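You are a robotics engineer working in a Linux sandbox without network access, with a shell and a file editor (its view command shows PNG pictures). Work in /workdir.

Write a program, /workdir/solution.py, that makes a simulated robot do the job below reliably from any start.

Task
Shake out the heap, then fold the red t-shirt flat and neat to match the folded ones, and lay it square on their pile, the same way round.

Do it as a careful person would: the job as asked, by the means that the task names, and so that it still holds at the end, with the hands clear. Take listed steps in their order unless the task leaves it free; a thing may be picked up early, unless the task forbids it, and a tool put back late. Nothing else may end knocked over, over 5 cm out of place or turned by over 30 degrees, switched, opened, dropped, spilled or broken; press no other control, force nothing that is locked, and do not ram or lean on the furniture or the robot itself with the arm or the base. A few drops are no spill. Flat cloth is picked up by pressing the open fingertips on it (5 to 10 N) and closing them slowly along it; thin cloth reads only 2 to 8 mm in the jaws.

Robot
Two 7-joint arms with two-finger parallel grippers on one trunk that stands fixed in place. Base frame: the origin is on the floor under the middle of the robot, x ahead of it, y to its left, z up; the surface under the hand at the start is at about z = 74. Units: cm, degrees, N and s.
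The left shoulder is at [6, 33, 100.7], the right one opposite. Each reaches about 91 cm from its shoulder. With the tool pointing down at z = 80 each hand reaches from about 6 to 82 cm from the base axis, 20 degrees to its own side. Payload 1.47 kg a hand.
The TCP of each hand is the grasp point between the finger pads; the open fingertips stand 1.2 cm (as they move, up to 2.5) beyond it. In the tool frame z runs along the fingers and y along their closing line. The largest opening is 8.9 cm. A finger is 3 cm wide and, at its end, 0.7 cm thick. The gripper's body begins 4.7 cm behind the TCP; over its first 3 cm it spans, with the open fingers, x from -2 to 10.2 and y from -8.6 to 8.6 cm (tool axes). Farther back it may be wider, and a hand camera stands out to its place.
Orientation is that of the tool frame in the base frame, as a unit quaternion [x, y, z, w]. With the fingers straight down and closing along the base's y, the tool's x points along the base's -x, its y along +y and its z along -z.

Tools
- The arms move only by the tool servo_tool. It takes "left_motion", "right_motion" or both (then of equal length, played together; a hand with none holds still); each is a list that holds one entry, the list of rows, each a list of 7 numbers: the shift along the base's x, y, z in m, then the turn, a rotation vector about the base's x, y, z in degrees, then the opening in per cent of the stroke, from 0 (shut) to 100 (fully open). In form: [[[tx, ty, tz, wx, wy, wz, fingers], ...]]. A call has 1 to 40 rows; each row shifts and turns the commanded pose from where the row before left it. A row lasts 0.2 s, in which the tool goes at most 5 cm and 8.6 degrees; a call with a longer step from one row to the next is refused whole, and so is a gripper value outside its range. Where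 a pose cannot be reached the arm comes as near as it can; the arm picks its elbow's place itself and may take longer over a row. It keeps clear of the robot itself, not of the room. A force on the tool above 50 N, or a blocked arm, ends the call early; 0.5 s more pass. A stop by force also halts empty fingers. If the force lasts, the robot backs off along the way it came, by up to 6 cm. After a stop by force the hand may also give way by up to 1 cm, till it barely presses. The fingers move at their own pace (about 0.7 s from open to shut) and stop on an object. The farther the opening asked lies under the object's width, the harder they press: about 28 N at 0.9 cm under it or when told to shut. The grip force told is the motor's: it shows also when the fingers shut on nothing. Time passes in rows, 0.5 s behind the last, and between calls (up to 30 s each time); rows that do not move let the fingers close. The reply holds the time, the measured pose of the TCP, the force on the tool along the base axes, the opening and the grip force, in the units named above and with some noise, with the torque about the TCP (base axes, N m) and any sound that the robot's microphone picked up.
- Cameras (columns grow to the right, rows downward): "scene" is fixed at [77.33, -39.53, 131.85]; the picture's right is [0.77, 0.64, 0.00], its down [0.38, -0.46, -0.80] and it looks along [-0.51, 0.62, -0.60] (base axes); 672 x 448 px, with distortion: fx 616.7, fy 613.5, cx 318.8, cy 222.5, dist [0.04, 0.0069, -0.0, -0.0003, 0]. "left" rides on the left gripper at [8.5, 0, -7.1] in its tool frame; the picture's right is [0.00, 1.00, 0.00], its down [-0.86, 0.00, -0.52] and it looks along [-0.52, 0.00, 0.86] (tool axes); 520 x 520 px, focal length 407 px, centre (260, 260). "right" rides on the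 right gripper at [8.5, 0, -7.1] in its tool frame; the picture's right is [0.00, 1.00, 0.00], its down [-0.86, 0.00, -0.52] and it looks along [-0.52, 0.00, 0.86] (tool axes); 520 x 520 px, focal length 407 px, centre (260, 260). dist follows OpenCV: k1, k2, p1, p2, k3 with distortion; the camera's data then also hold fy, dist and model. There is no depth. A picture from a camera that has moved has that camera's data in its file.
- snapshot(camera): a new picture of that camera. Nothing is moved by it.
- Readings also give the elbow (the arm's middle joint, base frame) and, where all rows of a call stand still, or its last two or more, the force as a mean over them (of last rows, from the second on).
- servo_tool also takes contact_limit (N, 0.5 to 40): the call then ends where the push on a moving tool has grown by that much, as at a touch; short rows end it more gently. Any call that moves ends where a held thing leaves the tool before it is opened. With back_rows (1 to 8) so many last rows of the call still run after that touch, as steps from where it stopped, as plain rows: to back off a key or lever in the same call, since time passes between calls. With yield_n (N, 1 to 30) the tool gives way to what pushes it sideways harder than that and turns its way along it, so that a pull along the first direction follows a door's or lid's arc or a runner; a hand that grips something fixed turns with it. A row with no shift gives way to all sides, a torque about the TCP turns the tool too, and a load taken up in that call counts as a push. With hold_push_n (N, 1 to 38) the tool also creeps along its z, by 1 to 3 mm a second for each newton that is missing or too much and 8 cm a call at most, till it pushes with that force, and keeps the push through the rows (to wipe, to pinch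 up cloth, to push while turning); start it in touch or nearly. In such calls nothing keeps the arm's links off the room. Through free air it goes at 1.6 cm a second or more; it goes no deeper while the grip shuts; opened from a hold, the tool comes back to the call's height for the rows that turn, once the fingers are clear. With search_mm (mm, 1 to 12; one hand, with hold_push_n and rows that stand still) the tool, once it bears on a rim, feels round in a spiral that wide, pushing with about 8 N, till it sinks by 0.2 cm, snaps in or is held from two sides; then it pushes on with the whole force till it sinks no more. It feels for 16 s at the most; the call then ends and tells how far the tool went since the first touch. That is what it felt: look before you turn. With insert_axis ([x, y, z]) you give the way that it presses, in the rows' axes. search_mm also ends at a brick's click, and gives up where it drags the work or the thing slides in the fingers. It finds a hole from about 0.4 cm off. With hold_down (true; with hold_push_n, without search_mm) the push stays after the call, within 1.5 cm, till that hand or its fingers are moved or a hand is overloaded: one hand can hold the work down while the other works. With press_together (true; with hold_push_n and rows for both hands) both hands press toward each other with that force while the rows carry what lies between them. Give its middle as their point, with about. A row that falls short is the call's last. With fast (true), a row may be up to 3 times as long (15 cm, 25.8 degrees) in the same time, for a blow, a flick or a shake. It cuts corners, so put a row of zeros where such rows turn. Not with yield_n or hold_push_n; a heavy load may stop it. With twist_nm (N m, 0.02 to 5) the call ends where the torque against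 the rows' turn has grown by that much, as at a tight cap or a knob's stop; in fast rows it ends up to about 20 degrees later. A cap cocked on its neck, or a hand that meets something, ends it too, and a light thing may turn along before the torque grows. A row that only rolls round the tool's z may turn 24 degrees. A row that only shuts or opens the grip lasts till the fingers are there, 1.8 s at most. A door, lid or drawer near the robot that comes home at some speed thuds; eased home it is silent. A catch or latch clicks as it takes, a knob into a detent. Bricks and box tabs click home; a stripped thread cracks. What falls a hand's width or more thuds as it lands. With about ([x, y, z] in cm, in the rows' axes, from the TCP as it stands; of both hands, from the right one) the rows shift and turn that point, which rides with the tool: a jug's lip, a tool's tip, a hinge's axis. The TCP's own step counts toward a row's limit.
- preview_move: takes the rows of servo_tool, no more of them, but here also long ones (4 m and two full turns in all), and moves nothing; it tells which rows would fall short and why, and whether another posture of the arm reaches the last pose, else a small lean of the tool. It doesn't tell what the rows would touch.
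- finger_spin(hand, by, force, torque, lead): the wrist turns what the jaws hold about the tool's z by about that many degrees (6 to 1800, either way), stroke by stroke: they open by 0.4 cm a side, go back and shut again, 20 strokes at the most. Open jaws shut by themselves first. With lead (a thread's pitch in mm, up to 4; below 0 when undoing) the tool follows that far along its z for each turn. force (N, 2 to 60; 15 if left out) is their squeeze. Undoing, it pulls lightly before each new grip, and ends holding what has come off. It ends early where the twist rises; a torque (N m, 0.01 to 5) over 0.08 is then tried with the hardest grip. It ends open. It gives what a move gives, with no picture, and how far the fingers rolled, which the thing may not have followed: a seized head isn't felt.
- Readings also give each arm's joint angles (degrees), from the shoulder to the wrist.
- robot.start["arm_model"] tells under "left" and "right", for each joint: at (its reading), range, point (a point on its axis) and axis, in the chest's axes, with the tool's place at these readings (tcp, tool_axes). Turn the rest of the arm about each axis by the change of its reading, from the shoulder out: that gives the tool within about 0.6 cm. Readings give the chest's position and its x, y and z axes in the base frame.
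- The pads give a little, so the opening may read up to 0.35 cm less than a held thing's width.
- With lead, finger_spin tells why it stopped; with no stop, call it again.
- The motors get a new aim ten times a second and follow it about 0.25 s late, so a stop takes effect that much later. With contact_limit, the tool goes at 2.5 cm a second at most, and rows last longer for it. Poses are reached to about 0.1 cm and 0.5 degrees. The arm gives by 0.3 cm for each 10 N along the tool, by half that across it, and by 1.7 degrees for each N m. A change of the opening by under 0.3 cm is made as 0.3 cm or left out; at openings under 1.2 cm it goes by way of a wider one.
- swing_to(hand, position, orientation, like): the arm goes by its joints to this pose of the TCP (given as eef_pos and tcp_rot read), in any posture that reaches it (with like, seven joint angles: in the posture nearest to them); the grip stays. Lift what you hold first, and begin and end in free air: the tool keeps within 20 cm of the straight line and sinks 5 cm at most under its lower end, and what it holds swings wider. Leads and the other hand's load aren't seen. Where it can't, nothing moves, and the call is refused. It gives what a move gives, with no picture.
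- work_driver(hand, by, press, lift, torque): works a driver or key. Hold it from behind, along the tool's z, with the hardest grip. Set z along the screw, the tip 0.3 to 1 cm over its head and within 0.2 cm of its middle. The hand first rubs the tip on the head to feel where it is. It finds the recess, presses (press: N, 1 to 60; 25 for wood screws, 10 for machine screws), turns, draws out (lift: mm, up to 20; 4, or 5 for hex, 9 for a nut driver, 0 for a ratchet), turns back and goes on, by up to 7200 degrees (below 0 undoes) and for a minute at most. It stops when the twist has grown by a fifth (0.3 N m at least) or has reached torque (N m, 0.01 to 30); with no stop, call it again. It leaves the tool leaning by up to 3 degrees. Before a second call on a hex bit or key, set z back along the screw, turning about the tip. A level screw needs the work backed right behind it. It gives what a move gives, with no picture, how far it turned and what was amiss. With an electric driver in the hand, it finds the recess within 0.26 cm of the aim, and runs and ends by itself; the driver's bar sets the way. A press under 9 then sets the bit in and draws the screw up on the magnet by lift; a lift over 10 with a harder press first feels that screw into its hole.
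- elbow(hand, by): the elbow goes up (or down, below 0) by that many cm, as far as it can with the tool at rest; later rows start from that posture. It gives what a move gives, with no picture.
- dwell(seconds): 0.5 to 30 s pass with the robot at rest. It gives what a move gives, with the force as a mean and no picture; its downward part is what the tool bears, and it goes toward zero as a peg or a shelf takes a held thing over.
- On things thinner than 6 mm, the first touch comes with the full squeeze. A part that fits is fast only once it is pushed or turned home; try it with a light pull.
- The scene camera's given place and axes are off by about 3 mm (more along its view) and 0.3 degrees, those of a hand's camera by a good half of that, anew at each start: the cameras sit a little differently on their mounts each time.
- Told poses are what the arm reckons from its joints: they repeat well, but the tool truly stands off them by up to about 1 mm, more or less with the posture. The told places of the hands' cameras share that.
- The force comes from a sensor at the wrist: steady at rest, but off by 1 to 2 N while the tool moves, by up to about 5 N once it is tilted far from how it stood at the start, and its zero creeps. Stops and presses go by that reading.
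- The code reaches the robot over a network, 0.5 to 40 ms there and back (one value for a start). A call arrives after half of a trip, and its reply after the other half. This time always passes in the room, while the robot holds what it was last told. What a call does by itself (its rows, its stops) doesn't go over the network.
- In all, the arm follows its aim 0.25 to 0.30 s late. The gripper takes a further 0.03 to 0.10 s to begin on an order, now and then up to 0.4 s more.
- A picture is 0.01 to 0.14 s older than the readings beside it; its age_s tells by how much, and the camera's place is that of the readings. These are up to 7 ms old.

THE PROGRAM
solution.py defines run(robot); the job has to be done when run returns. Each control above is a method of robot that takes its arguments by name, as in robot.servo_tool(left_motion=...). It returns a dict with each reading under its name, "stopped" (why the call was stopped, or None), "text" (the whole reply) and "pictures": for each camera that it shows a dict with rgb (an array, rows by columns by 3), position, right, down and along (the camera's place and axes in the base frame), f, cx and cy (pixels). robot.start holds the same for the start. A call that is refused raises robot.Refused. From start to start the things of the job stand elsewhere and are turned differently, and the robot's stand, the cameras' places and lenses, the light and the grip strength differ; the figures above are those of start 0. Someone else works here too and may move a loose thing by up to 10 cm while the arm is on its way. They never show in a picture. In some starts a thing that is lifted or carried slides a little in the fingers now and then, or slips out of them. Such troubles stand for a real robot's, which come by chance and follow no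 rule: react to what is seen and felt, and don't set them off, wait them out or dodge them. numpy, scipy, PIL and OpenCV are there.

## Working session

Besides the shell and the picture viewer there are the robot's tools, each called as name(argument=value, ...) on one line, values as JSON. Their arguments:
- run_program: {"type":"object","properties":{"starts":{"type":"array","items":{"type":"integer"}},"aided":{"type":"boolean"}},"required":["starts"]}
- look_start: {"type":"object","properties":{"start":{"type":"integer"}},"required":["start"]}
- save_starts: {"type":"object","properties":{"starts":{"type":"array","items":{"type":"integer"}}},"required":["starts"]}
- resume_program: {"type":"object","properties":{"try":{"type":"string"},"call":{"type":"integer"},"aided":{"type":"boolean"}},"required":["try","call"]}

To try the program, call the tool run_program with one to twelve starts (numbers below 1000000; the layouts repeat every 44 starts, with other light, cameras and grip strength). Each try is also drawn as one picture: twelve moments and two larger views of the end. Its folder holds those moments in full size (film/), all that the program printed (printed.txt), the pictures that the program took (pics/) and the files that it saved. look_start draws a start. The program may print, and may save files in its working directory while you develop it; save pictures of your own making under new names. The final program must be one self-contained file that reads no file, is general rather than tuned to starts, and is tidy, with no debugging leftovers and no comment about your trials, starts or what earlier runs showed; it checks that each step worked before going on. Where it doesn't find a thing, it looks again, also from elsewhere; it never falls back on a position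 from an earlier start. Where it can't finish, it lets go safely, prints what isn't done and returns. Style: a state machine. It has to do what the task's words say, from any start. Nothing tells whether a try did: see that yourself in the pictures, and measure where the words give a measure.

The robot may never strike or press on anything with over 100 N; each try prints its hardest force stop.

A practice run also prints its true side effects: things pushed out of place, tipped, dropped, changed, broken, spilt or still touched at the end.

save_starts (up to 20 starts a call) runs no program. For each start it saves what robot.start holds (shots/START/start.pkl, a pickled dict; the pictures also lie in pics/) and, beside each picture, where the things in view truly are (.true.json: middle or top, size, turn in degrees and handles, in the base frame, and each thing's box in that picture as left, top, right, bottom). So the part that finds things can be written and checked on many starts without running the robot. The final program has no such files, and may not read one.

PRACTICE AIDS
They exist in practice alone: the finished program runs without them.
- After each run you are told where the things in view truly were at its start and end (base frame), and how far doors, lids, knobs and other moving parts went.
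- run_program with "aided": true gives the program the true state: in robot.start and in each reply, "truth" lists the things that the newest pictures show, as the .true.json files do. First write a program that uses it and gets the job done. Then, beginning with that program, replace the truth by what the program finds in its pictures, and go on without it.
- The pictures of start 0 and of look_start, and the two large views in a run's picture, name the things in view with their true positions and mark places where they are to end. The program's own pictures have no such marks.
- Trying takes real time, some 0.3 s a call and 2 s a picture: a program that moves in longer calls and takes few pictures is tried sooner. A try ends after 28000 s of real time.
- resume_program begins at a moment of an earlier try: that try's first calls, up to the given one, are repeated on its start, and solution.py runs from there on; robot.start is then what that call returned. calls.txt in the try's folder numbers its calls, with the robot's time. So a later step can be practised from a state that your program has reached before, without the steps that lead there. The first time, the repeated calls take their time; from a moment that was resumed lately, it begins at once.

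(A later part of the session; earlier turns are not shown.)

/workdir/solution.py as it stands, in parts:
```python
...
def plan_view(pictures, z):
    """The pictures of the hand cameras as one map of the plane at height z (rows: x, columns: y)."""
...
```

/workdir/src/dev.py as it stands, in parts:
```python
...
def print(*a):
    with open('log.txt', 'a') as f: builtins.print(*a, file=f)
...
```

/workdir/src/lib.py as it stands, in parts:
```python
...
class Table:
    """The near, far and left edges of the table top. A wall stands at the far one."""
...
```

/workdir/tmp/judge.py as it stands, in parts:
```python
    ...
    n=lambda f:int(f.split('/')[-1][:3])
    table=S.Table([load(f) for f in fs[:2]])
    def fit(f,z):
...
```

run_program(starts=[98,47,66,67,68,69,71,72,74,75,76,77])

```text
start 98: the program ran to its end; ended at 313 s after 149 calls; force stops 0; side effects: none; picture: runs/056_start98/film.png
truly, at the start (base frame, cm): red work t-shirt middle [57.3, -3.3, 78.4], its own corners (two of the hem, then the upper outer ends) [[66.7, -2.5, 74.3], [56.3, -5.1, 74.2], [65.4, 9.3, 75.2], [64.2, -9.2, 74.1]], the middle of its top edge [46.4, -0.1, 74.4], 12% lying open; folded red t-shirt middle [60.2, -39.1, 76.9], turned -93.0 degrees; folded red t-shirt middle [61.8, -39.2, 74.9], turned -96.0 degrees
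truly, at the end (base frame, cm): red work t-shirt middle [58.2, -39.5, 79.0], its own corners (two of the hem, then the upper outer ends) [[74.8, -38.5, 78.1], [70.2, -45.8, 78.1], [63.0, -37.2, 78.8], [62.8, -46.1, 78.0]], the middle of its top edge [75.2, -40.3, 78.4], 29% lying open

start 47: the program ran to its end; ended at 322 s after 158 calls; force stops 0; side effects: none; picture: runs/056_start47/film.png
truly, at the start (base frame, cm): red work t-shirt middle [50.7, -3.7, 78.4], its own corners (two of the hem, then the upper outer ends) [[41.3, -4.5, 74.3], [51.7, -1.9, 74.2], [42.6, -16.2, 75.2], [43.8, 2.2, 74.1]], the middle of its top edge [61.6, -6.9, 74.4], 12% lying open; folded red t-shirt middle [53.3, -42.5, 76.9], turned -88.0 degrees; folded red t-shirt middle [54.9, -41.8, 74.9], turned -90.0 degrees
truly, at the end (base frame, cm): red work t-shirt middle [51.9, -42.0, 79.0], its own corners (two of the hem, then the upper outer ends) [[65.2, -36.3, 78.1], [65.1, -45.4, 78.2], [58.8, -37.3, 78.5], [54.9, -44.6, 78.0]], the middle of its top edge [69.7, -42.3, 78.3], 30% lying open

start 66: the program ran to its end; ended at 310 s after 149 calls; force stops 0; side effects: none; picture: runs/056_start66/film.png
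truly, at the start (base frame, cm): red work t-shirt middle [47.4, -13.2, 78.4], its own corners (two of the hem, then the upper outer ends) [[56.7, -12.5, 74.3], [46.3, -15.1, 74.2], [55.4, -0.7, 75.2], [54.2, -19.2, 74.1]], the middle of its top edge [36.4, -10.1, 74.4], 12% lying open
truly, at the end (base frame, cm): red work t-shirt middle [47.5, -56.6, 79.0], its own corners (two of the hem, then the upper outer ends) [[61.3, -48.5, 78.1], [62.2, -58.4, 78.1], [52.4, -53.7, 78.4], [52.3, -60.5, 78.0]], the middle of its top edge [65.1, -53.3, 78.1], 29% lying open

start 67: the program ran to its end; ended at 335 s after 158 calls; force stops 0; side effects: none; picture: runs/056_start67/film.png
truly, at the start (base frame, cm): red work t-shirt middle [50.7, -3.7, 78.4], its own corners (two of the hem, then the upper outer ends) [[41.3, -4.5, 74.3], [51.7, -1.9, 74.2], [42.6, -16.2, 75.2], [43.8, 2.2, 74.1]], the middle of its top edge [61.6, -6.9, 74.4], 12% lying open; folded red t-shirt middle [55.1, -39.6, 76.9], turned -69.0 degrees; folded red t-shirt middle [56.1, -39.1, 74.9], turned -72.0 degrees
truly, at the end (base frame, cm): red work t-shirt middle [54.5, -40.0, 79.0], its own corners (two of the hem, then the upper outer ends) [[66.3, -29.6, 78.1], [67.7, -38.0, 78.1], [59.5, -35.7, 78.4], [60.6, -43.2, 78.0]], the middle of its top edge [70.9, -33.1, 78.1], 29% lying open

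start 68: the program ran to its end; ended at 298 s after 141 calls; force stops 0; side effects: none; picture: runs/056_start68/film.png
truly, at the start (base frame, cm): red work t-shirt middle [50.7, -3.7, 78.4], its own corners (two of the hem, then the upper outer ends) [[41.3, -4.5, 74.3], [51.7, -1.9, 74.2], [42.6, -16.2, 75.2], [43.8, 2.2, 74.1]], the middle of its top edge [61.6, -6.9, 74.4], 12% lying open
truly, at the end (base frame, cm): red work t-shirt middle [56.3, -49.5, 79.0], its own corners (two of the hem, then the upper outer ends) [[70.0, -43.0, 78.1], [70.2, -50.8, 78.0], [61.7, -46.7, 78.7], [62.1, -54.5, 78.0]], the middle of its top edge [73.6, -45.8, 78.1], 29% lying open

start 69: the program ran to its end; ended at 345 s after 166 calls; force stops 0; side effects: none; picture: runs/056_start69/film.png
truly, at the start (base frame, cm): red work t-shirt middle [52.3, -13.3, 78.4], its own corners (two of the hem, then the upper outer ends) [[61.7, -12.5, 74.3], [51.3, -15.1, 74.2], [60.4, -0.7, 75.2], [59.2, -19.2, 74.1]], the middle of its top edge [41.4, -10.1, 74.4], 12% lying open
truly, at the end (base frame, cm): red work t-shirt middle [53.9, -56.0, 79.0], its own corners (two of the hem, then the upper outer ends) [[69.2, -49.5, 78.1], [68.2, -59.8, 78.0], [59.6, -51.1, 78.5], [57.9, -59.3, 78.0]], the middle of its top edge [71.0, -55.3, 78.1], 29% lying open

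start 71: the program ran to its end; ended at 356 s after 161 calls; force stops 0; side effects: none; picture: runs/056_start71/film.png
truly, at the start (base frame, cm): red work t-shirt middle [42.3, -13.2, 78.4], its own corners (two of the hem, then the upper outer ends) [[51.7, -12.5, 74.3], [41.3, -15.1, 74.2], [50.4, -0.7, 75.2], [49.2, -19.2, 74.1]], the middle of its top edge [31.4, -10.1, 74.4], 12% lying open; folded red t-shirt middle [49.5, -52.2, 74.9], turned -86.0 degrees
truly, at the end (base frame, cm): red work t-shirt middle [48.4, -54.8, 79.0], its own corners (two of the hem, then the upper outer ends) [[61.1, -48.5, 78.1], [62.0, -57.0, 78.1], [53.9, -50.0, 78.8], [53.6, -59.8, 78.0]], the middle of its top edge [66.2, -52.7, 78.1], 29% lying open

start 72: the program ran to its end; ended at 315 s after 150 calls; force stops 0; side effects: none; picture: runs/056_start72/film.png
truly, at the start (base frame, cm): red work t-shirt middle [50.7, -3.7, 78.4], its own corners (two of the hem, then the upper outer ends) [[41.3, -4.5, 74.3], [51.7, -1.9, 74.2], [42.6, -16.2, 75.2], [43.8, 2.2, 74.1]], the middle of its top edge [61.6, -6.9, 74.4], 12% lying open
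truly, at the end (base frame, cm): red work t-shirt middle [54.6, -56.9, 79.0], its own corners (two of the hem, then the upper outer ends) [[67.7, -50.2, 78.1], [68.2, -58.2, 78.0], [59.8, -52.5, 78.8], [58.4, -61.3, 78.0]], the middle of its top edge [71.9, -52.8, 78.3], 29% lying open

start 74: the program ran to its end; ended at 328 s after 150 calls; force stops 0; side effects: none; picture: runs/056_start74/film.png
truly, at the start (base frame, cm): red work t-shirt middle [55.7, -8.7, 78.4], its own corners (two of the hem, then the upper outer ends) [[46.3, -9.5, 74.3], [56.7, -6.9, 74.2], [47.6, -21.2, 75.2], [48.8, -2.8, 74.1]], the middle of its top edge [66.6, -11.9, 74.4], 12% lying open
truly, at the end (base frame, cm): red work t-shirt middle [59.8, -57.7, 79.0], its own corners (two of the hem, then the upper outer ends) [[73.6, -51.2, 78.1], [73.1, -59.8, 78.1], [65.2, -53.2, 78.6], [66.4, -61.7, 78.0]], the middle of its top edge [77.8, -55.5, 78.1], 29% lying open

start 75: the program ran to its end; ended at 534 s after 247 calls; force stops 0; side effects: none; picture: runs/056_start75/film.png
truly, at the start (base frame, cm): red work t-shirt middle [47.3, -8.2, 78.4], its own corners (two of the hem, then the upper outer ends) [[56.7, -7.5, 74.3], [46.3, -10.1, 74.2], [55.4, 4.3, 75.2], [54.2, -14.2, 74.1]], the middle of its top edge [36.4, -5.1, 74.4], 12% lying open; folded red t-shirt middle [45.8, -46.9, 76.9], turned -91.0 degrees; folded red t-shirt middle [47.5, -46.6, 74.9], turned -93.0 degrees
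truly, at the end (base frame, cm): red work t-shirt middle [44.5, -47.0, 79.0], its own corners (two of the hem, then the upper outer ends) [[60.0, -42.1, 78.1], [57.9, -50.1, 78.1], [51.2, -43.9, 78.6], [46.8, -52.6, 78.0]], the middle of its top edge [62.9, -46.9, 78.1], 30% lying open

start 76: the program ran to its end; ended at 388 s after 182 calls; force stops 0; side effects: none; picture: runs/056_start76/film.png
truly, at the start (base frame, cm): red work t-shirt middle [52.3, -8.2, 78.4], its own corners (two of the hem, then the upper outer ends) [[61.7, -7.5, 74.3], [51.3, -10.1, 74.2], [60.4, 4.3, 75.2], [59.2, -14.2, 74.1]], the middle of its top edge [41.4, -5.1, 74.4], 12% lying open; folded red t-shirt middle [63.8, -45.5, 76.9], turned -86.0 degrees; folded red t-shirt middle [65.3, -44.6, 74.9], turned -88.0 degrees
truly, at the end (base frame, cm): red work t-shirt middle [63.1, -46.1, 79.0], its own corners (two of the hem, then the upper outer ends) [[78.0, -40.9, 78.1], [77.1, -48.0, 78.1], [68.6, -43.2, 78.4], [67.1, -50.9, 78.0]], the middle of its top edge [80.8, -45.3, 78.1], 29% lying open

start 77: the program ran to its end; ended at 364 s after 173 calls; force stops 0; side effects: none; picture: runs/056_start77/film.png
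truly, at the start (base frame, cm): red work t-shirt middle [52.3, -8.2, 78.4], its own corners (two of the hem, then the upper outer ends) [[61.7, -7.5, 74.3], [51.3, -10.1, 74.2], [60.4, 4.3, 75.2], [59.2, -14.2, 74.1]], the middle of its top edge [41.4, -5.1, 74.4], 12% lying open; folded red t-shirt middle [64.3, -44.7, 76.9], turned -94.0 degrees; folded red t-shirt middle [66.0, -44.9, 74.9], turned -96.0 degrees
truly, at the end (base frame, cm): red work t-shirt middle [63.1, -43.8, 79.0], its own corners (two of the hem, then the upper outer ends) [[79.5, -40.0, 78.1], [76.5, -49.6, 78.1], [69.7, -40.7, 78.4], [66.2, -48.5, 78.0]], the middle of its top edge [80.8, -46.2, 78.2], 29% lying open
```

```bash
cd /workdir && python3 tmp/judge.py 056; wc -c runs/056_*/printed.txt; cat runs/056_*/printed.txt; grep -il -E "slip|left the tool|thud|drop" runs/056_*/calls.txt; head -5 runs/056_start75/calls.txt; ls runs/056_start75 runs/056_start75/film
```

```text
47 laid size [36.3 30. ] edges off [-1.  -0.9 -0.2  1.5] print v/angle (0.1, 2.6)
47 end size [36.4 29.8] edges off [-0.5 -1.2  0.3  1. ] print v/angle (-0.1, 2.8) pile moved [0.6 0.2] -1
66 laid size [35.7 28.7] edges off [ 0.1 -0.2  0.2  0.8] print v/angle (0.6, 0.6)
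66 end size [35.8 28.6] edges off [-0.1 -0.6  0.1  0.3] print v/angle (0.2, 0.9) pile moved [-0.1  0.8] 0
67 laid size [35.7 29.2] edges off [ 0.  -0.6  0.1  1. ] print v/angle (1.0, 0.3)
67 end size [35.9 29.1] edges off [-0.1 -0.8  0.3  0.6] print v/angle (0.7, 0.6) pile moved [1.  0.5] 2
68 laid size [35.5 29.5] edges off [ 0.1 -0.9  0.   0.9] print v/angle (1.0, -0.3)
68 end size [35.4 29.5] edges off [ 0.1 -1.3 -0.   0.5] print v/angle (0.5, 0.1) pile moved [1.9 0.7] -3
69 laid size [35.7 29.6] edges off [-0.1 -0.9 -0.   1.1] print v/angle (-0.0, 1.5)
69 end size [35.5 29.5] edges off [ 0.1 -0.9  0.   0.9] print v/angle (-0.2, 0.6) pile moved [ 1.4 -1.1] 1
71 laid size [35.4 29. ] edges off [ 0.2 -0.9  0.1  0.4] print v/angle (0.0, -0.5)
71 end size [35.6 28.9] edges off [-0.  -0.9 -0.   0.4] print v/angle (0.3, 0.4) pile moved [ 1.7 -1.1] 0
72 laid size [36.2 29.5] edges off [-0.8 -1.2 -0.2  0.7] print v/angle (1.0, 2.6)
72 end size [35.7 29.5] edges off [-0.1 -1.1  0.   0.8] print v/angle (0.7, 1.2) pile moved [0.6 0.6] 6
74 laid size [36.1 29.6] edges off [-0.9 -1.  -0.3  0.9] print v/angle (-0.1, -1.0)
74 end size [36.1 29.3] edges off [-0.3 -1.   0.3  0.7] print v/angle (-0.3, -0.8) pile moved [ 1.9 -0.1] 2
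75 laid size [35.9 29.5] edges off [-0.1 -1.   0.2  0.8] print v/angle (1.3, 2.0)
75 end size [36. 29.] edges off [-0.1 -1.   0.4  0.3] print v/angle (1.1, 2.1) pile moved [ 0.4 -0. ] 0
76 laid size [35.3 28.9] edges off [ 0.4 -0.6  0.2  0.6] print v/angle (-0.2, -0.1)
76 end size [35.5 28.7] edges off [ 0.1 -0.6  0.1  0.4] print v/angle (-0.3, 0.2) pile moved [ 1.2 -0.3] -1
77 laid size [35.6 29.4] edges off [ 0.1 -0.5  0.1  1.2] print v/angle (0.2, -0.8)
77 end size [35.4 29.1] edges off [ 0.  -0.9 -0.1  0.6] print v/angle (0.0, -0.4) pile moved [0.7 0.5] -2
98 laid size [35.8 29.4] edges off [ 0.1 -1.2  0.4  0.5] print v/angle (0.7, -2.2)
98 end size [35.5 29.4] edges off [-0.1 -1.1 -0.2  0.6] print v/angle (1.0, -1.1) pile moved [-0.4  0. ] -2
0 runs/056_start47/printed.txt
0 runs/056_start66/printed.txt
0 runs/056_start67/printed.txt
0 runs/056_start68/printed.txt
0 runs/056_start69/printed.txt
0 runs/056_start71/printed.txt
0 runs/056_start72/printed.txt
0 runs/056_start74/printed.txt
0 runs/056_start75/printed.txt
0 runs/056_start76/printed.txt
0 runs/056_start77/printed.txt
0 runs/056_start98/printed.txt
0 total
1 4.5 s swing_to
2 7.7 s swing_to
3 7.7 s snapshot
4 7.7 s snapshot
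5 10.2 s servo_tool
runs/056_start75:
calls.txt
film
film.png
pics
printed.txt
solution.py

runs/056_start75/film:
00_0s.png
01_32s.png
02_61s.png
03_80s.png
04_112s.png
05_141s.png
06_185s.png
07_235s.png
08_307s.png
09_364s.png
10_454s.png
11_534s.png
```

View /workdir/tmp/m.png

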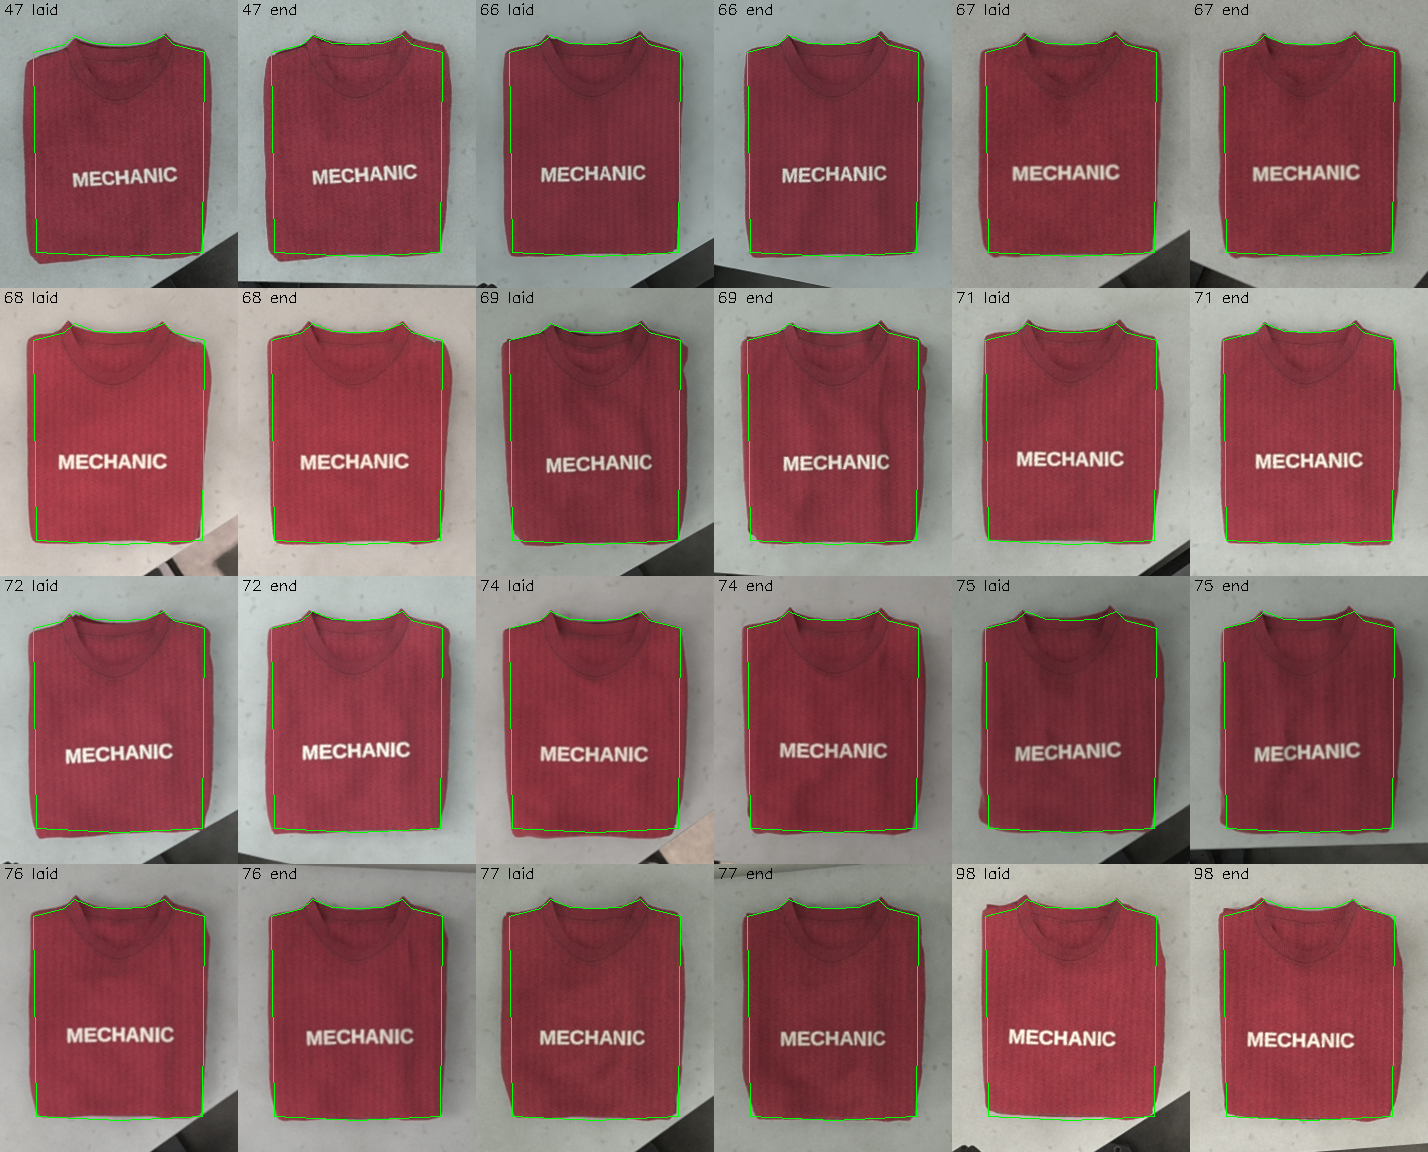

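```bash
cd /workdir && cat > tmp/seq.py <<'E'
# seq.py RUN START...: all two-camera looks of unaided tries as plan views
import sys,glob,json,cv2,numpy as np
sys.path.insert(0,'/workdir/tmp'); import final_v1 as S
def load(f):
    p={k:np.array(v) if isinstance(v,list) else v for k,v in json.load(open(f[:-4]+'.json')).items()}
    p['rgb']=cv2.imread(f)[...,::-1].copy(); return p
rows=[]
for k in sys.argv[2:]:
    d=f'/workdir/runs/{sys.argv[1]}_start{k}/pics/'; row=[]
    for f in sorted(glob.glob(d+'*_left.png'))[2:]:
        n=int(f[-12:-9]); g=d+f'{n+1:03d}_right.png'
        if glob.glob(g):
            c,_=S.plan_view([load(f),load(g)],74.4); im=cv2.resize(c[40:360,200:600][::-1,::-1,::-1],(190,152),interpolation=cv2.INTER_AREA)
            cv2.putText(im,f'{k} #{n}',(3,14),0,0.5,(0,255,255),1); row.append(im)
    for i in range(0,len(row),8): rows.append(np.hstack(row[i:i+8]+[row[0]*0]*(8-len(row[i:i+8]))))
cv2.imwrite('/workdir/tmp/m.png',np.vstack(rows))
E
python3 tmp/seq.py 056 75 76 77; md5sum solution.py
```

```text
3428f25014657325b32930f635c5a13e  solution.py
```

View /workdir/tmp/m.png

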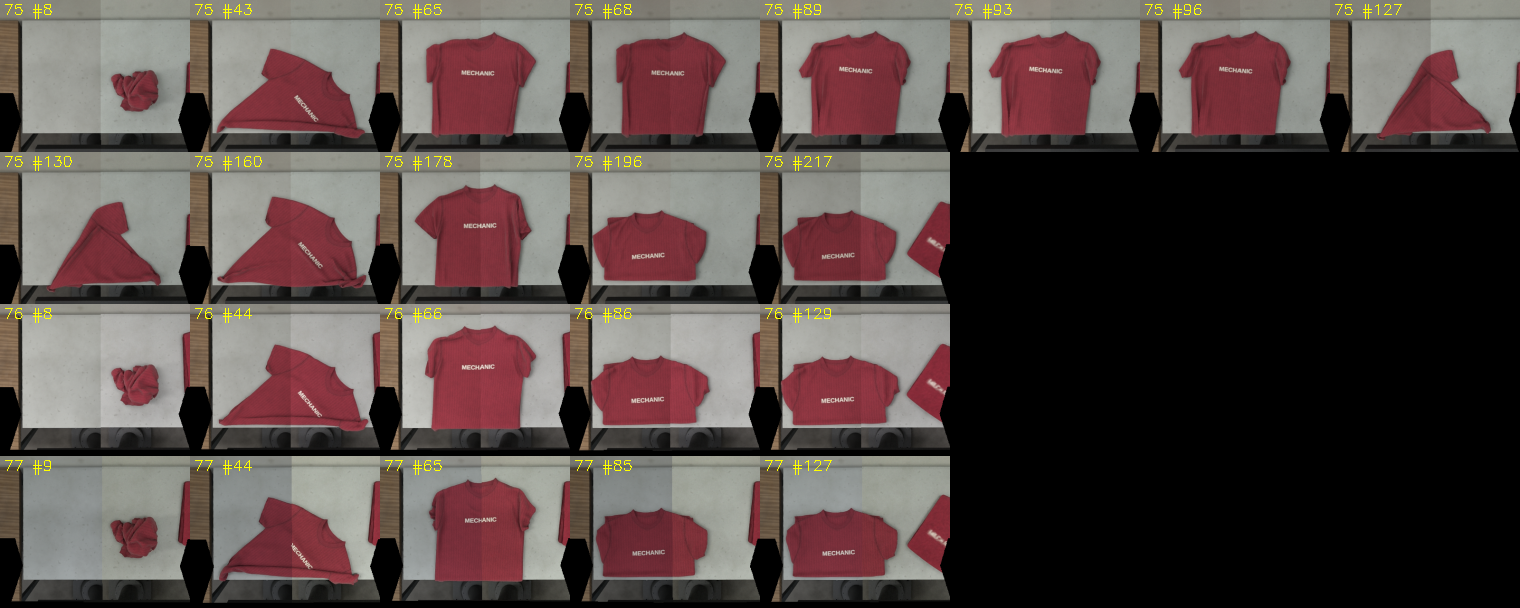

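run_program(starts=[78,79,80,81,82,83,84,85,87,88,90,109])

```text
start 78: the program ran to its end; ended at 320 s after 149 calls; force stops 0; side effects: none; picture: runs/057_start78/film.png
truly, at the start (base frame, cm): red work t-shirt middle [57.3, -3.2, 78.4], its own corners (two of the hem, then the upper outer ends) [[66.7, -2.5, 74.3], [56.3, -5.1, 74.2], [65.4, 9.3, 75.2], [64.2, -9.2, 74.1]], the middle of its top edge [46.4, -0.1, 74.4], 12% lying open; folded red t-shirt middle [59.7, -34.4, 76.9], turned -102.0 degrees; folded red t-shirt middle [61.2, -34.1, 74.9], turned -105.0 degrees
truly, at the end (base frame, cm): red work t-shirt middle [58.3, -33.9, 79.0], its own corners (two of the hem, then the upper outer ends) [[74.9, -28.1, 78.1], [68.0, -40.7, 78.1], [63.8, -32.1, 78.4], [63.5, -36.0, 78.0]], the middle of its top edge [75.8, -38.7, 78.1], 30% lying open

start 79: the program ran to its end; ended at 538 s after 249 calls; force stops 0; side effects: none; picture: runs/057_start79/film.png
truly, at the start (base frame, cm): red work t-shirt middle [42.3, -8.2, 78.4], its own corners (two of the hem, then the upper outer ends) [[51.7, -7.5, 74.3], [41.3, -10.1, 74.2], [50.4, 4.3, 75.2], [49.2, -14.2, 74.1]], the middle of its top edge [31.4, -5.1, 74.4], 12% lying open; folded red t-shirt middle [50.7, -41.8, 76.9], turned -81.0 degrees; folded red t-shirt middle [52.1, -40.2, 74.9], turned -83.0 degrees
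truly, at the end (base frame, cm): red work t-shirt middle [48.9, -42.9, 79.0], its own corners (two of the hem, then the upper outer ends) [[63.3, -39.4, 78.1], [63.6, -48.8, 78.1], [52.8, -42.4, 78.5], [55.4, -50.7, 78.0]], the middle of its top edge [65.8, -40.0, 78.1], 27% lying open

start 80: the program ran to its end; ended at 337 s after 151 calls; force stops 0; side effects: none; picture: runs/057_start80/film.png
truly, at the start (base frame, cm): red work t-shirt middle [57.3, 1.7, 78.4], its own corners (two of the hem, then the upper outer ends) [[66.7, 2.5, 74.3], [56.3, -0.1, 74.2], [65.4, 14.3, 75.2], [64.2, -4.2, 74.1]], the middle of its top edge [46.4, 4.9, 74.4], 12% lying open
truly, at the end (base frame, cm): red work t-shirt middle [55.9, -45.8, 79.0], its own corners (two of the hem, then the upper outer ends) [[72.3, -42.7, 78.1], [69.1, -51.2, 78.1], [61.5, -45.3, 78.4], [60.7, -51.3, 78.0]], the middle of its top edge [72.2, -48.6, 78.3], 28% lying open

start 81: the program ran to its end; ended at 317 s after 148 calls; force stops 0; side effects: none; picture: runs/057_start81/film.png
truly, at the start (base frame, cm): red work t-shirt middle [47.4, -13.2, 78.4], its own corners (two of the hem, then the upper outer ends) [[56.7, -12.5, 74.3], [46.3, -15.1, 74.2], [55.4, -0.7, 75.2], [54.2, -19.2, 74.1]], the middle of its top edge [36.4, -10.1, 74.4], 12% lying open
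truly, at the end (base frame, cm): red work t-shirt middle [52.4, -58.9, 79.0], its own corners (two of the hem, then the upper outer ends) [[66.1, -56.3, 78.1], [66.2, -62.9, 78.0], [58.4, -54.6, 79.9], [56.1, -63.3, 78.0]], the middle of its top edge [70.1, -57.9, 78.3], 29% lying open

start 82: the program ran to its end; ended at 306 s after 147 calls; force stops 0; side effects: none; picture: runs/057_start82/film.png
truly, at the start (base frame, cm): red work t-shirt middle [47.4, -13.2, 78.4], its own corners (two of the hem, then the upper outer ends) [[56.7, -12.5, 74.3], [46.3, -15.1, 74.2], [55.4, -0.7, 75.2], [54.2, -19.2, 74.1]], the middle of its top edge [36.4, -10.1, 74.4], 12% lying open; folded red t-shirt middle [50.7, -46.2, 76.9], turned -73.0 degrees; folded red t-shirt middle [51.8, -45.3, 74.9], turned -75.0 degrees
truly, at the end (base frame, cm): red work t-shirt middle [50.5, -45.9, 79.0], its own corners (two of the hem, then the upper outer ends) [[62.9, -41.2, 78.0], [66.1, -46.5, 78.1], [55.1, -42.1, 78.8], [57.3, -51.3, 78.0]], the middle of its top edge [67.5, -39.1, 78.1], 29% lying open

start 83: the program ran to its end; ended at 306 s after 151 calls; force stops 0; side effects: none; picture: runs/057_start83/film.png
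truly, at the start (base frame, cm): red work t-shirt middle [47.3, -8.2, 78.4], its own corners (two of the hem, then the upper outer ends) [[56.7, -7.5, 74.3], [46.3, -10.1, 74.2], [55.4, 4.3, 75.2], [54.2, -14.2, 74.1]], the middle of its top edge [36.4, -5.1, 74.4], 12% lying open
truly, at the end (base frame, cm): red work t-shirt middle [52.6, -49.7, 79.1], its own corners (two of the hem, then the upper outer ends) [[67.4, -46.1, 78.1], [67.2, -53.6, 78.1], [59.6, -46.8, 78.8], [54.8, -55.9, 78.0]], the middle of its top edge [70.3, -49.3, 78.2], 27% lying open

start 84: the program ran to its end; ended at 298 s after 140 calls; force stops 0; side effects: none; picture: runs/057_start84/film.png
truly, at the start (base frame, cm): red work t-shirt middle [47.4, -13.2, 78.4], its own corners (two of the hem, then the upper outer ends) [[56.7, -12.5, 74.3], [46.3, -15.1, 74.2], [55.4, -0.7, 75.2], [54.2, -19.2, 74.1]], the middle of its top edge [36.4, -10.1, 74.4], 12% lying open; folded red t-shirt middle [53.5, -46.7, 76.9], turned -98.0 degrees; folded red t-shirt middle [55.1, -46.8, 74.9], turned -100.0 degrees
truly, at the end (base frame, cm): red work t-shirt middle [53.4, -45.8, 79.1], its own corners (two of the hem, then the upper outer ends) [[65.2, -45.5, 78.1], [65.4, -53.4, 78.1], [60.1, -43.4, 79.1], [55.1, -50.8, 78.0]], the middle of its top edge [70.8, -49.2, 78.4], 29% lying open

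start 85: the program ran to its end; ended at 769 s after 395 calls; force stops 0; side effects: work shirt on the floor; picture: runs/057_start85/film.png
truly, at the start (base frame, cm): red work t-shirt middle [50.7, -3.7, 78.4], its own corners (two of the hem, then the upper outer ends) [[41.3, -4.5, 74.3], [51.7, -1.9, 74.2], [42.6, -16.2, 75.2], [43.8, 2.2, 74.1]], the middle of its top edge [61.6, -6.9, 74.4], 12% lying open
truly, at the end (base frame, cm): red work t-shirt middle [21.9, 7.7, 4.2], its own corners (two of the hem, then the upper outer ends) [[32.3, 43.4, 0.6], [2.6, 35.6, 0.2], [6.0, -12.9, 15.0], [45.6, 0.2, 0.1]], the middle of its top edge [22.1, -22.2, 0.2], 57% lying open
Setback in shake_out: a hand is empty
Setback in shake_out: a hand is empty
Setback in shake_out: a hand is empty
Setback in shake_out: a hand is empty
Setback in shake_out: a hand is empty
Setback in shake_out: a hand is empty
Setback in shake_out: a hand is empty
Setback in shake_out: a hand is empty
Setback in shake_out: a hand is empty
Setback in shake_out: a hand is empty
Setback in shake_out: a hand is empty
Setback in shake_out: a hand is empty
Setback in shake_out: a hand is empty
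Setback in shake_out: a hand is empty
Setback in shake_out: a hand is empty
Setback in shake_out: a hand is empty
Setback in shake_out: a hand is empty
Setback in shake_out: a hand is empty
Setback in shake_out: a hand is empty
Setback in shake_out: a hand is empty
Not done: the shirt is not folded and stacked; stopped at shake out

start 87: the program ran to its end; ended at 314 s after 143 calls; force stops 0; side effects: none; picture: runs/057_start87/film.png
truly, at the start (base frame, cm): red work t-shirt middle [57.4, -13.2, 78.4], its own corners (two of the hem, then the upper outer ends) [[66.7, -12.5, 74.3], [56.3, -15.1, 74.2], [65.4, -0.7, 75.2], [64.2, -19.2, 74.1]], the middle of its top edge [46.4, -10.1, 74.4], 12% lying open; folded red t-shirt middle [56.1, -51.5, 76.9], turned -91.0 degrees; folded red t-shirt middle [57.8, -51.4, 74.9], turned -94.0 degrees
truly, at the end (base frame, cm): red work t-shirt middle [54.3, -50.9, 79.0], its own corners (two of the hem, then the upper outer ends) [[68.8, -44.5, 78.1], [66.9, -54.2, 78.1], [61.2, -45.7, 78.5], [58.6, -54.6, 78.0]], the middle of its top edge [72.1, -51.6, 78.1], 29% lying open

start 88: the program ran to its end; ended at 296 s after 150 calls; force stops 0; side effects: none; picture: runs/057_start88/film.png
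truly, at the start (base frame, cm): red work t-shirt middle [50.7, -3.7, 78.4], its own corners (two of the hem, then the upper outer ends) [[41.3, -4.5, 74.3], [51.7, -1.9, 74.2], [42.6, -16.2, 75.2], [43.8, 2.2, 74.1]], the middle of its top edge [61.6, -6.9, 74.4], 12% lying open; folded red t-shirt middle [56.4, -51.2, 76.9], turned -106.0 degrees; folded red t-shirt middle [57.9, -50.5, 74.9], turned -109.0 degrees
truly, at the end (base frame, cm): red work t-shirt middle [55.0, -51.2, 79.0], its own corners (two of the hem, then the upper outer ends) [[70.9, -50.1, 78.0], [66.5, -58.6, 78.1], [62.0, -48.6, 78.6], [58.1, -56.9, 78.0]], the middle of its top edge [72.2, -56.9, 78.1], 29% lying open

start 90: the program ran to its end; ended at 368 s after 174 calls; force stops 0; side effects: none; picture: runs/057_start90/film.png
truly, at the start (base frame, cm): red work t-shirt middle [40.7, -3.7, 78.4], its own corners (two of the hem, then the upper outer ends) [[31.3, -4.5, 74.3], [41.7, -1.9, 74.2], [32.6, -16.2, 75.2], [33.8, 2.2, 74.1]], the middle of its top edge [51.6, -6.9, 74.4], 12% lying open; folded red t-shirt middle [53.0, -47.8, 76.9], turned -92.0 degrees; folded red t-shirt middle [54.7, -47.7, 74.9], turned -95.0 degrees
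truly, at the end (base frame, cm): red work t-shirt middle [51.3, -48.9, 79.0], its own corners (two of the hem, then the upper outer ends) [[64.6, -50.0, 78.2], [64.8, -57.2, 78.1], [56.3, -45.9, 78.8], [56.2, -55.1, 78.0]], the middle of its top edge [68.9, -49.9, 78.1], 29% lying open

start 109: the program ran to its end; ended at 367 s after 180 calls; force stops 0; side effects: none; picture: runs/057_start109/film.png
truly, at the start (base frame, cm): red work t-shirt middle [52.4, -13.2, 78.4], its own corners (two of the hem, then the upper outer ends) [[61.7, -12.5, 74.3], [51.3, -15.1, 74.2], [60.4, -0.7, 75.2], [59.2, -19.2, 74.1]], the middle of its top edge [41.4, -10.1, 74.4], 12% lying open
truly, at the end (base frame, cm): red work t-shirt middle [61.3, -49.3, 79.0], its own corners (two of the hem, then the upper outer ends) [[76.6, -47.9, 78.5], [74.3, -54.6, 78.1], [67.3, -45.5, 79.6], [64.7, -52.7, 78.0]], the middle of its top edge [78.6, -52.9, 78.3], 29% lying open
```

```bash
cd /workdir; sed -i "s/    table=S.Table/    if open(d+'\/printed.txt').read().count('Not done'): continue\n    table=S.Table/" tmp/judge.py; python3 tmp/judge.py 057; cp tmp/m.png tmp/m1.png; python3 tmp/seq.py 057 85 79 90 109; python3 - <<'E'
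import cv2,numpy as np
im=cv2.imread('/workdir/tmp/m.png'); cv2.imwrite('/workdir/tmp/m.png',np.vstack([im[:304],im[608:]]))
E
```

```text
78 laid size [35.6 30.6] edges off [ 0.5 -1.1  0.5  1.9] print v/angle (-1.3, -1.5)
78 end size [35.6 31. ] edges off [ 0.3 -1.9  0.3  1.4] print v/angle (-1.6, 0.3) pile moved [0.4 0.5] 1
79 laid size [35.2 28.3] edges off [ 0.4 -0.9  0.1 -0.2] print v/angle (1.4, -4.5)
79 end size [34.9 28.3] edges off [ 0.4 -0.6 -0.2  0.1] print v/angle (1.8, -3.2) pile moved [-0.7 -0.2] -4
80 laid size [35.2 29. ] edges off [ 0.1 -0.3 -0.3  1.1] print v/angle (-0.0, -1.5)
80 end size [35.3 29. ] edges off [ 0.2 -0.6 -0.1  0.7] print v/angle (-0.3, -0.5) pile moved [0.2 0.1] 0
81 laid size [35.7 29.1] edges off [-0.6 -0.1 -0.4  1.3] print v/angle (0.8, 1.8)
81 end size [35.7 29. ] edges off [-0.  -0.7  0.1  0.7] print v/angle (-0.0, 1.5) pile moved [2.2 0.3] 3
82 laid size [36.4 29. ] edges off [-0.5 -1.   0.4  0.4] print v/angle (1.4, -1.2)
82 end size [36.5 28.8] edges off [-0.4 -0.8  0.6  0.4] print v/angle (1.5, -1.0) pile moved [1.4 0.8] 2
83 laid size [35.6 28.5] edges off [-0.5 -0.5 -0.4  0.4] print v/angle (0.8, 0.8)
83 end size [35.7 28.4] edges off [-0.1 -0.5  0.1  0.2] print v/angle (0.8, 1.4) pile moved [1.6 0.2] 1
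84 laid size [36.1 28.9] edges off [-0.1 -0.4  0.5  0.9] print v/angle (0.1, -0.6)
84 end size [36.1 28.7] edges off [-0.3 -0.6  0.3  0.4] print v/angle (0.1, 0.6) pile moved [1.3 0.5] -5
87 laid size [36.  29.1] edges off [-0.6  0.  -0.2  1.5] print v/angle (0.4, 1.7)
87 end size [35.7 28.8] edges off [ 0.  -0.6  0.2  0.5] print v/angle (-0.7, 0.1) pile moved [-0.2  0.3] 3
88 laid size [35.7 28.9] edges off [ 0.1 -0.8  0.3  0.5] print v/angle (-0.1, 0.5)
88 end size [36.  28.9] edges off [-0.1 -0.8  0.3  0.4] print v/angle (-0.0, 1.0) pile moved [ 0.3 -0.4] 0
90 laid size [35.7 29.1] edges off [ 0.7 -1.3  0.8  0.1] print v/angle (-0.6, -3.2)
90 end size [35.6 28.9] edges off [-0.1 -0.9 -0.1  0.4] print v/angle (0.1, -1.4) pile moved [-0.3 -1.3] -2
109 laid size [36.  29.3] edges off [-0.4 -0.3 -0.   1.4] print v/angle (-0.0, -0.2)
109 end size [36. 29.] edges off [-0.2 -0.6  0.3  0.8] print v/angle (-0.3, 0.1) pile moved [0.2 0.6] 0
```

View /workdir/tmp/m1.png

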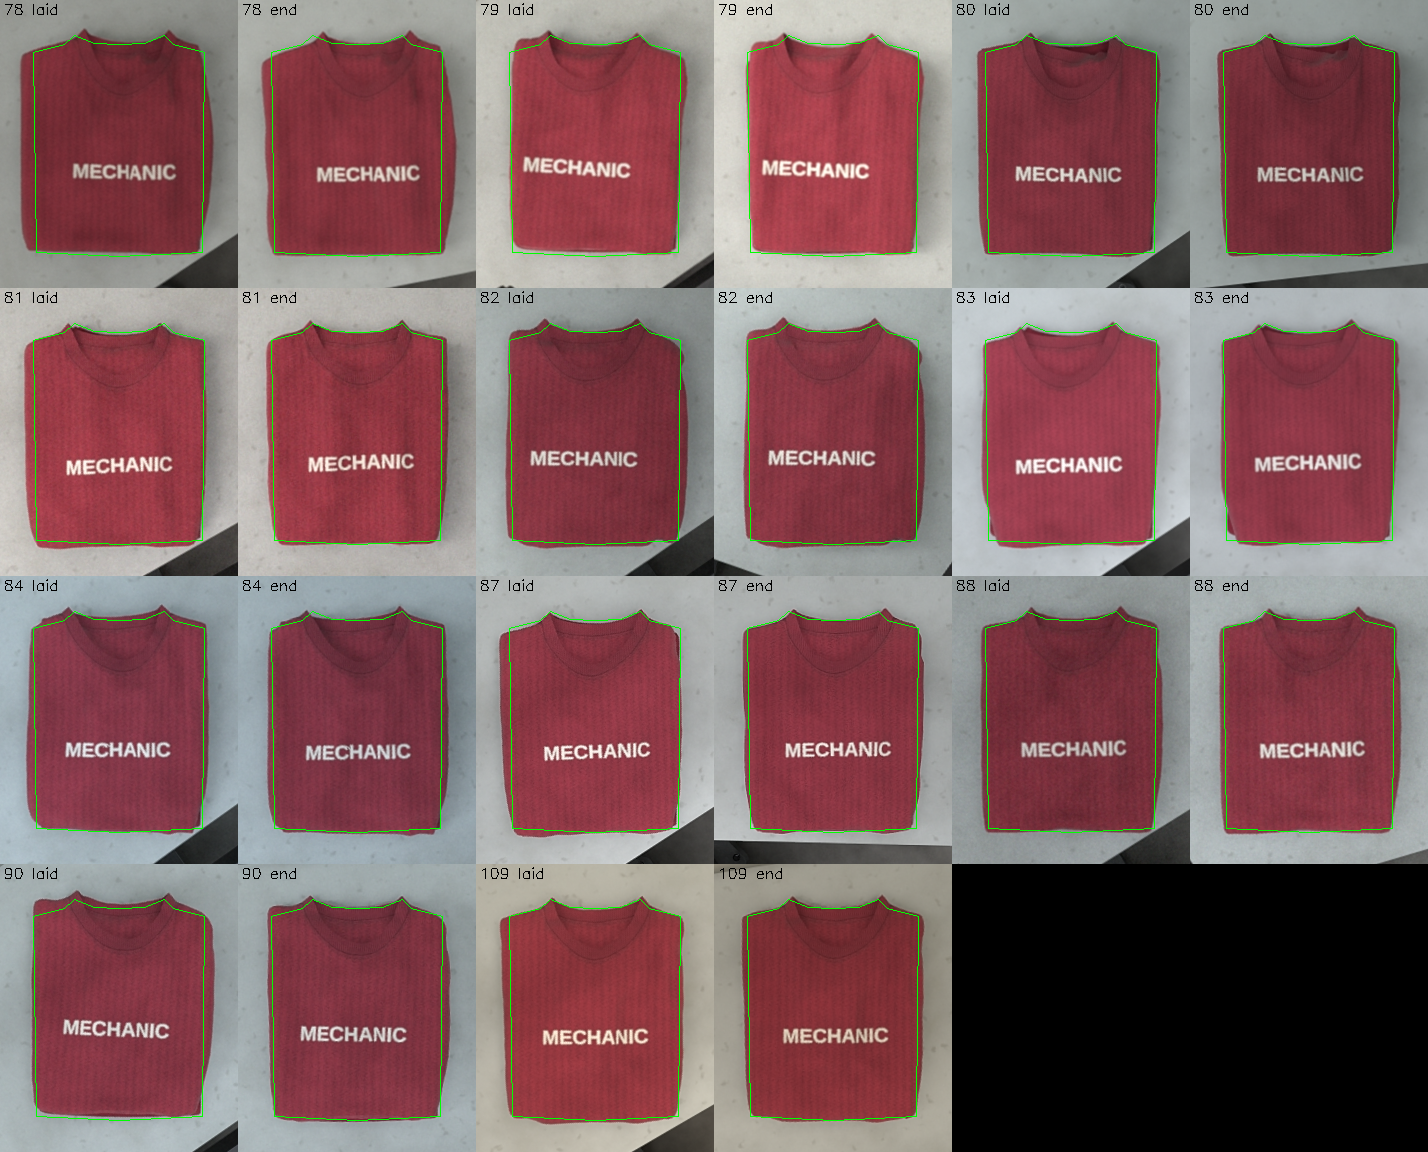

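View /workdir/tmp/m.png

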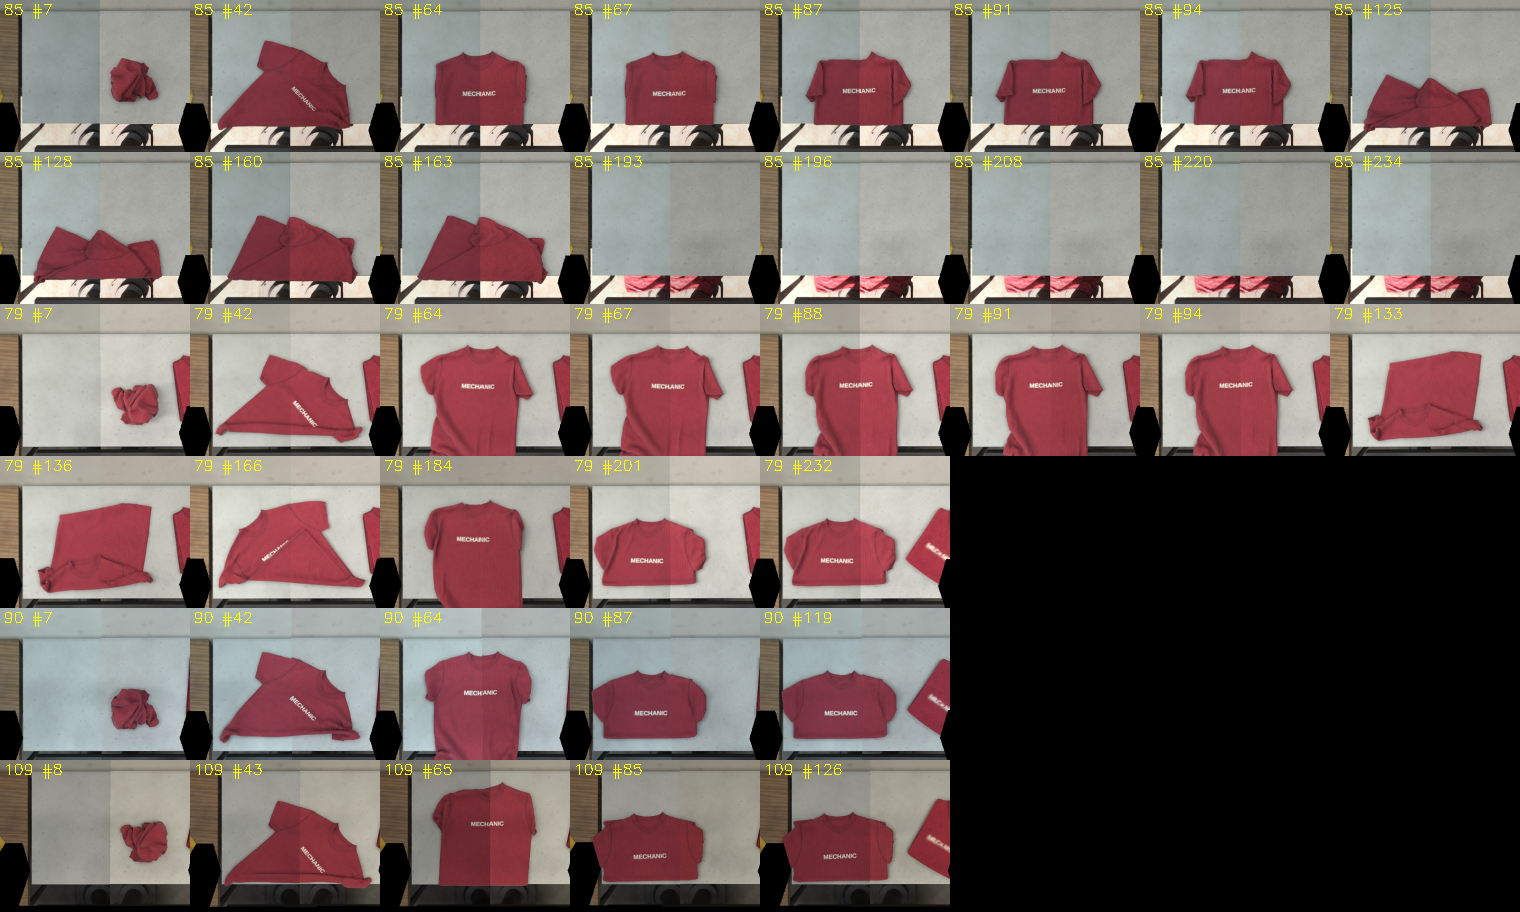

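```bash
cd /workdir && cat > tmp/tab.py <<'E'
import sys,glob,json,cv2,numpy as np,pickle,os
sys.path.insert(0,'/workdir/tmp'); import final_v1 as S
def load(f):
    p={k:np.array(v) if isinstance(v,list) else v for k,v in json.load(open(f[:-4]+'.json')).items()}
    p['rgb']=cv2.imread(f)[...,::-1].copy(); return p
out={}
for d in sorted(glob.glob('/workdir/runs/*_start*'),reverse=True):
    k=int(d.split('start')[1])
    fs=sorted(f for f in glob.glob(d+'/pics/*.png') if not f.split('/')[-1].startswith('000'))[:2]
    if k in out or len(fs)<2 or int(fs[0].split('/')[-1][:3])>5 or 'left' not in fs[0] or 'right' not in fs[1]: continue
    P=[load(f) for f in fs]
    if P[0]['position'][2]<135 or P[1]['position'][1]>-40: continue
    out[k]=(P,vars(S.Table(P)))
pickle.dump(out,open('/workdir/tmp/tabs.pkl','wb'))
print(len(out)); print(' '.join(f"{k}:{v[1]['near']:g}/{v[1]['far']:g}/{v[1]['left']:g}" for k,v in sorted(out.items(),key=lambda i:(i[0]%44,i[0]))))
c,_=S.plan_view(out[85][0],74.0); cv2.imwrite('/workdir/tmp/m.png',cv2.resize(c[::-1,::-1,::-1],None,fx=1.3,fy=1.3))
E
python3 tmp/tab.py
```

```text
89
0:30/89.25/52.75 44:30/89.25/52.75 88:30/89.25/53 1:24.75/84.75/48.25 45:24.25/84/47.75 2:19.25/79.25/52.75 46:18.75/78.75/53.25 90:19.25/78.75/52.75 3:29.5/89/52.75 47:29.75/89.75/53.25 4:29.75/89.5/47.75 48:29.5/89/48 5:30/89/52.75 49:30.25/89.5/52.5 6:19.5/79.5/62.75 50:19.25/79.25/62.75 7:24.5/84/52.75 51:24.5/84/52 8:24.75/84.5/48.5 52:24.25/84/47.5 9:34.5/93.25/47.75 53:35/94/47.5 10:34.75/93.75/58 54:35/94.25/57.5 98:34.75/94.25/57.75 11:19.25/79.25/53 55:19.25/79.5/53 12:25/84.5/53 56:24.25/84/53 13:24.75/84/52.75 57:24.75/84.5/53 14:35/94.5/52.75 58:35/94.5/53.25 15:24.25/84/47.75 59:24.75/83.75/48 16:29.5/88.75/53.25 60:29.75/89/53 17:29.25/89/48 61:29.5/89/48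 18:30/89/53.25 62:29.5/89/53 19:24.75/83.5/47.75 63:24.75/84.5/48 20:24.75/83.75/47.75 64:24.25/84.25/48 21:29.75/88.5/47.75 65:29.75/89.25/47.75 109:29.5/88.75/48.25 22:24.75/84.5/48 66:24.75/84.25/48 23:29.75/89/52.5 67:29.5/89.5/53 24:29.75/89.25/53 68:29.5/88.75/53 25:29.5/89/48 69:30/89.5/48 70:29.5/88.75/52.75 27:19/79.25/48.25 71:19.25/79.25/48.25 28:29.5/88.75/53 72:29.5/89/53 73:19.5/78.75/48.25 30:34.75/94.25/48 74:35.25/94.25/48 31:24.75/84/52.75 75:24.5/84.25/53.25 32:30/89/53 76:29.75/89.25/53.25 33:29.5/89.25/53 77:29.75/88.75/52.5 34:35/95/59 78:35.25/94.5/58 35:19.5/79.5/53 79:19.5/79.25/53.25 36:34.75/94.25/62.75 80:35/94.5/63.25 37:25/84.25/47.75 81:24.75/84.25/47.75 38:24.25/84.25/47.25 82:24.25/83.75/47.75 39:24.5/83.75/52.75 83:24.5/84/52.75 40:24.75/84.25/47.75 84:24.75/84/48 41:29.5/89.5/52.75 85:19.25/75/53.5 86:24.5/84.25/58.25 43:34.75/94/47.75 87:35.25/94.5/47.75
```

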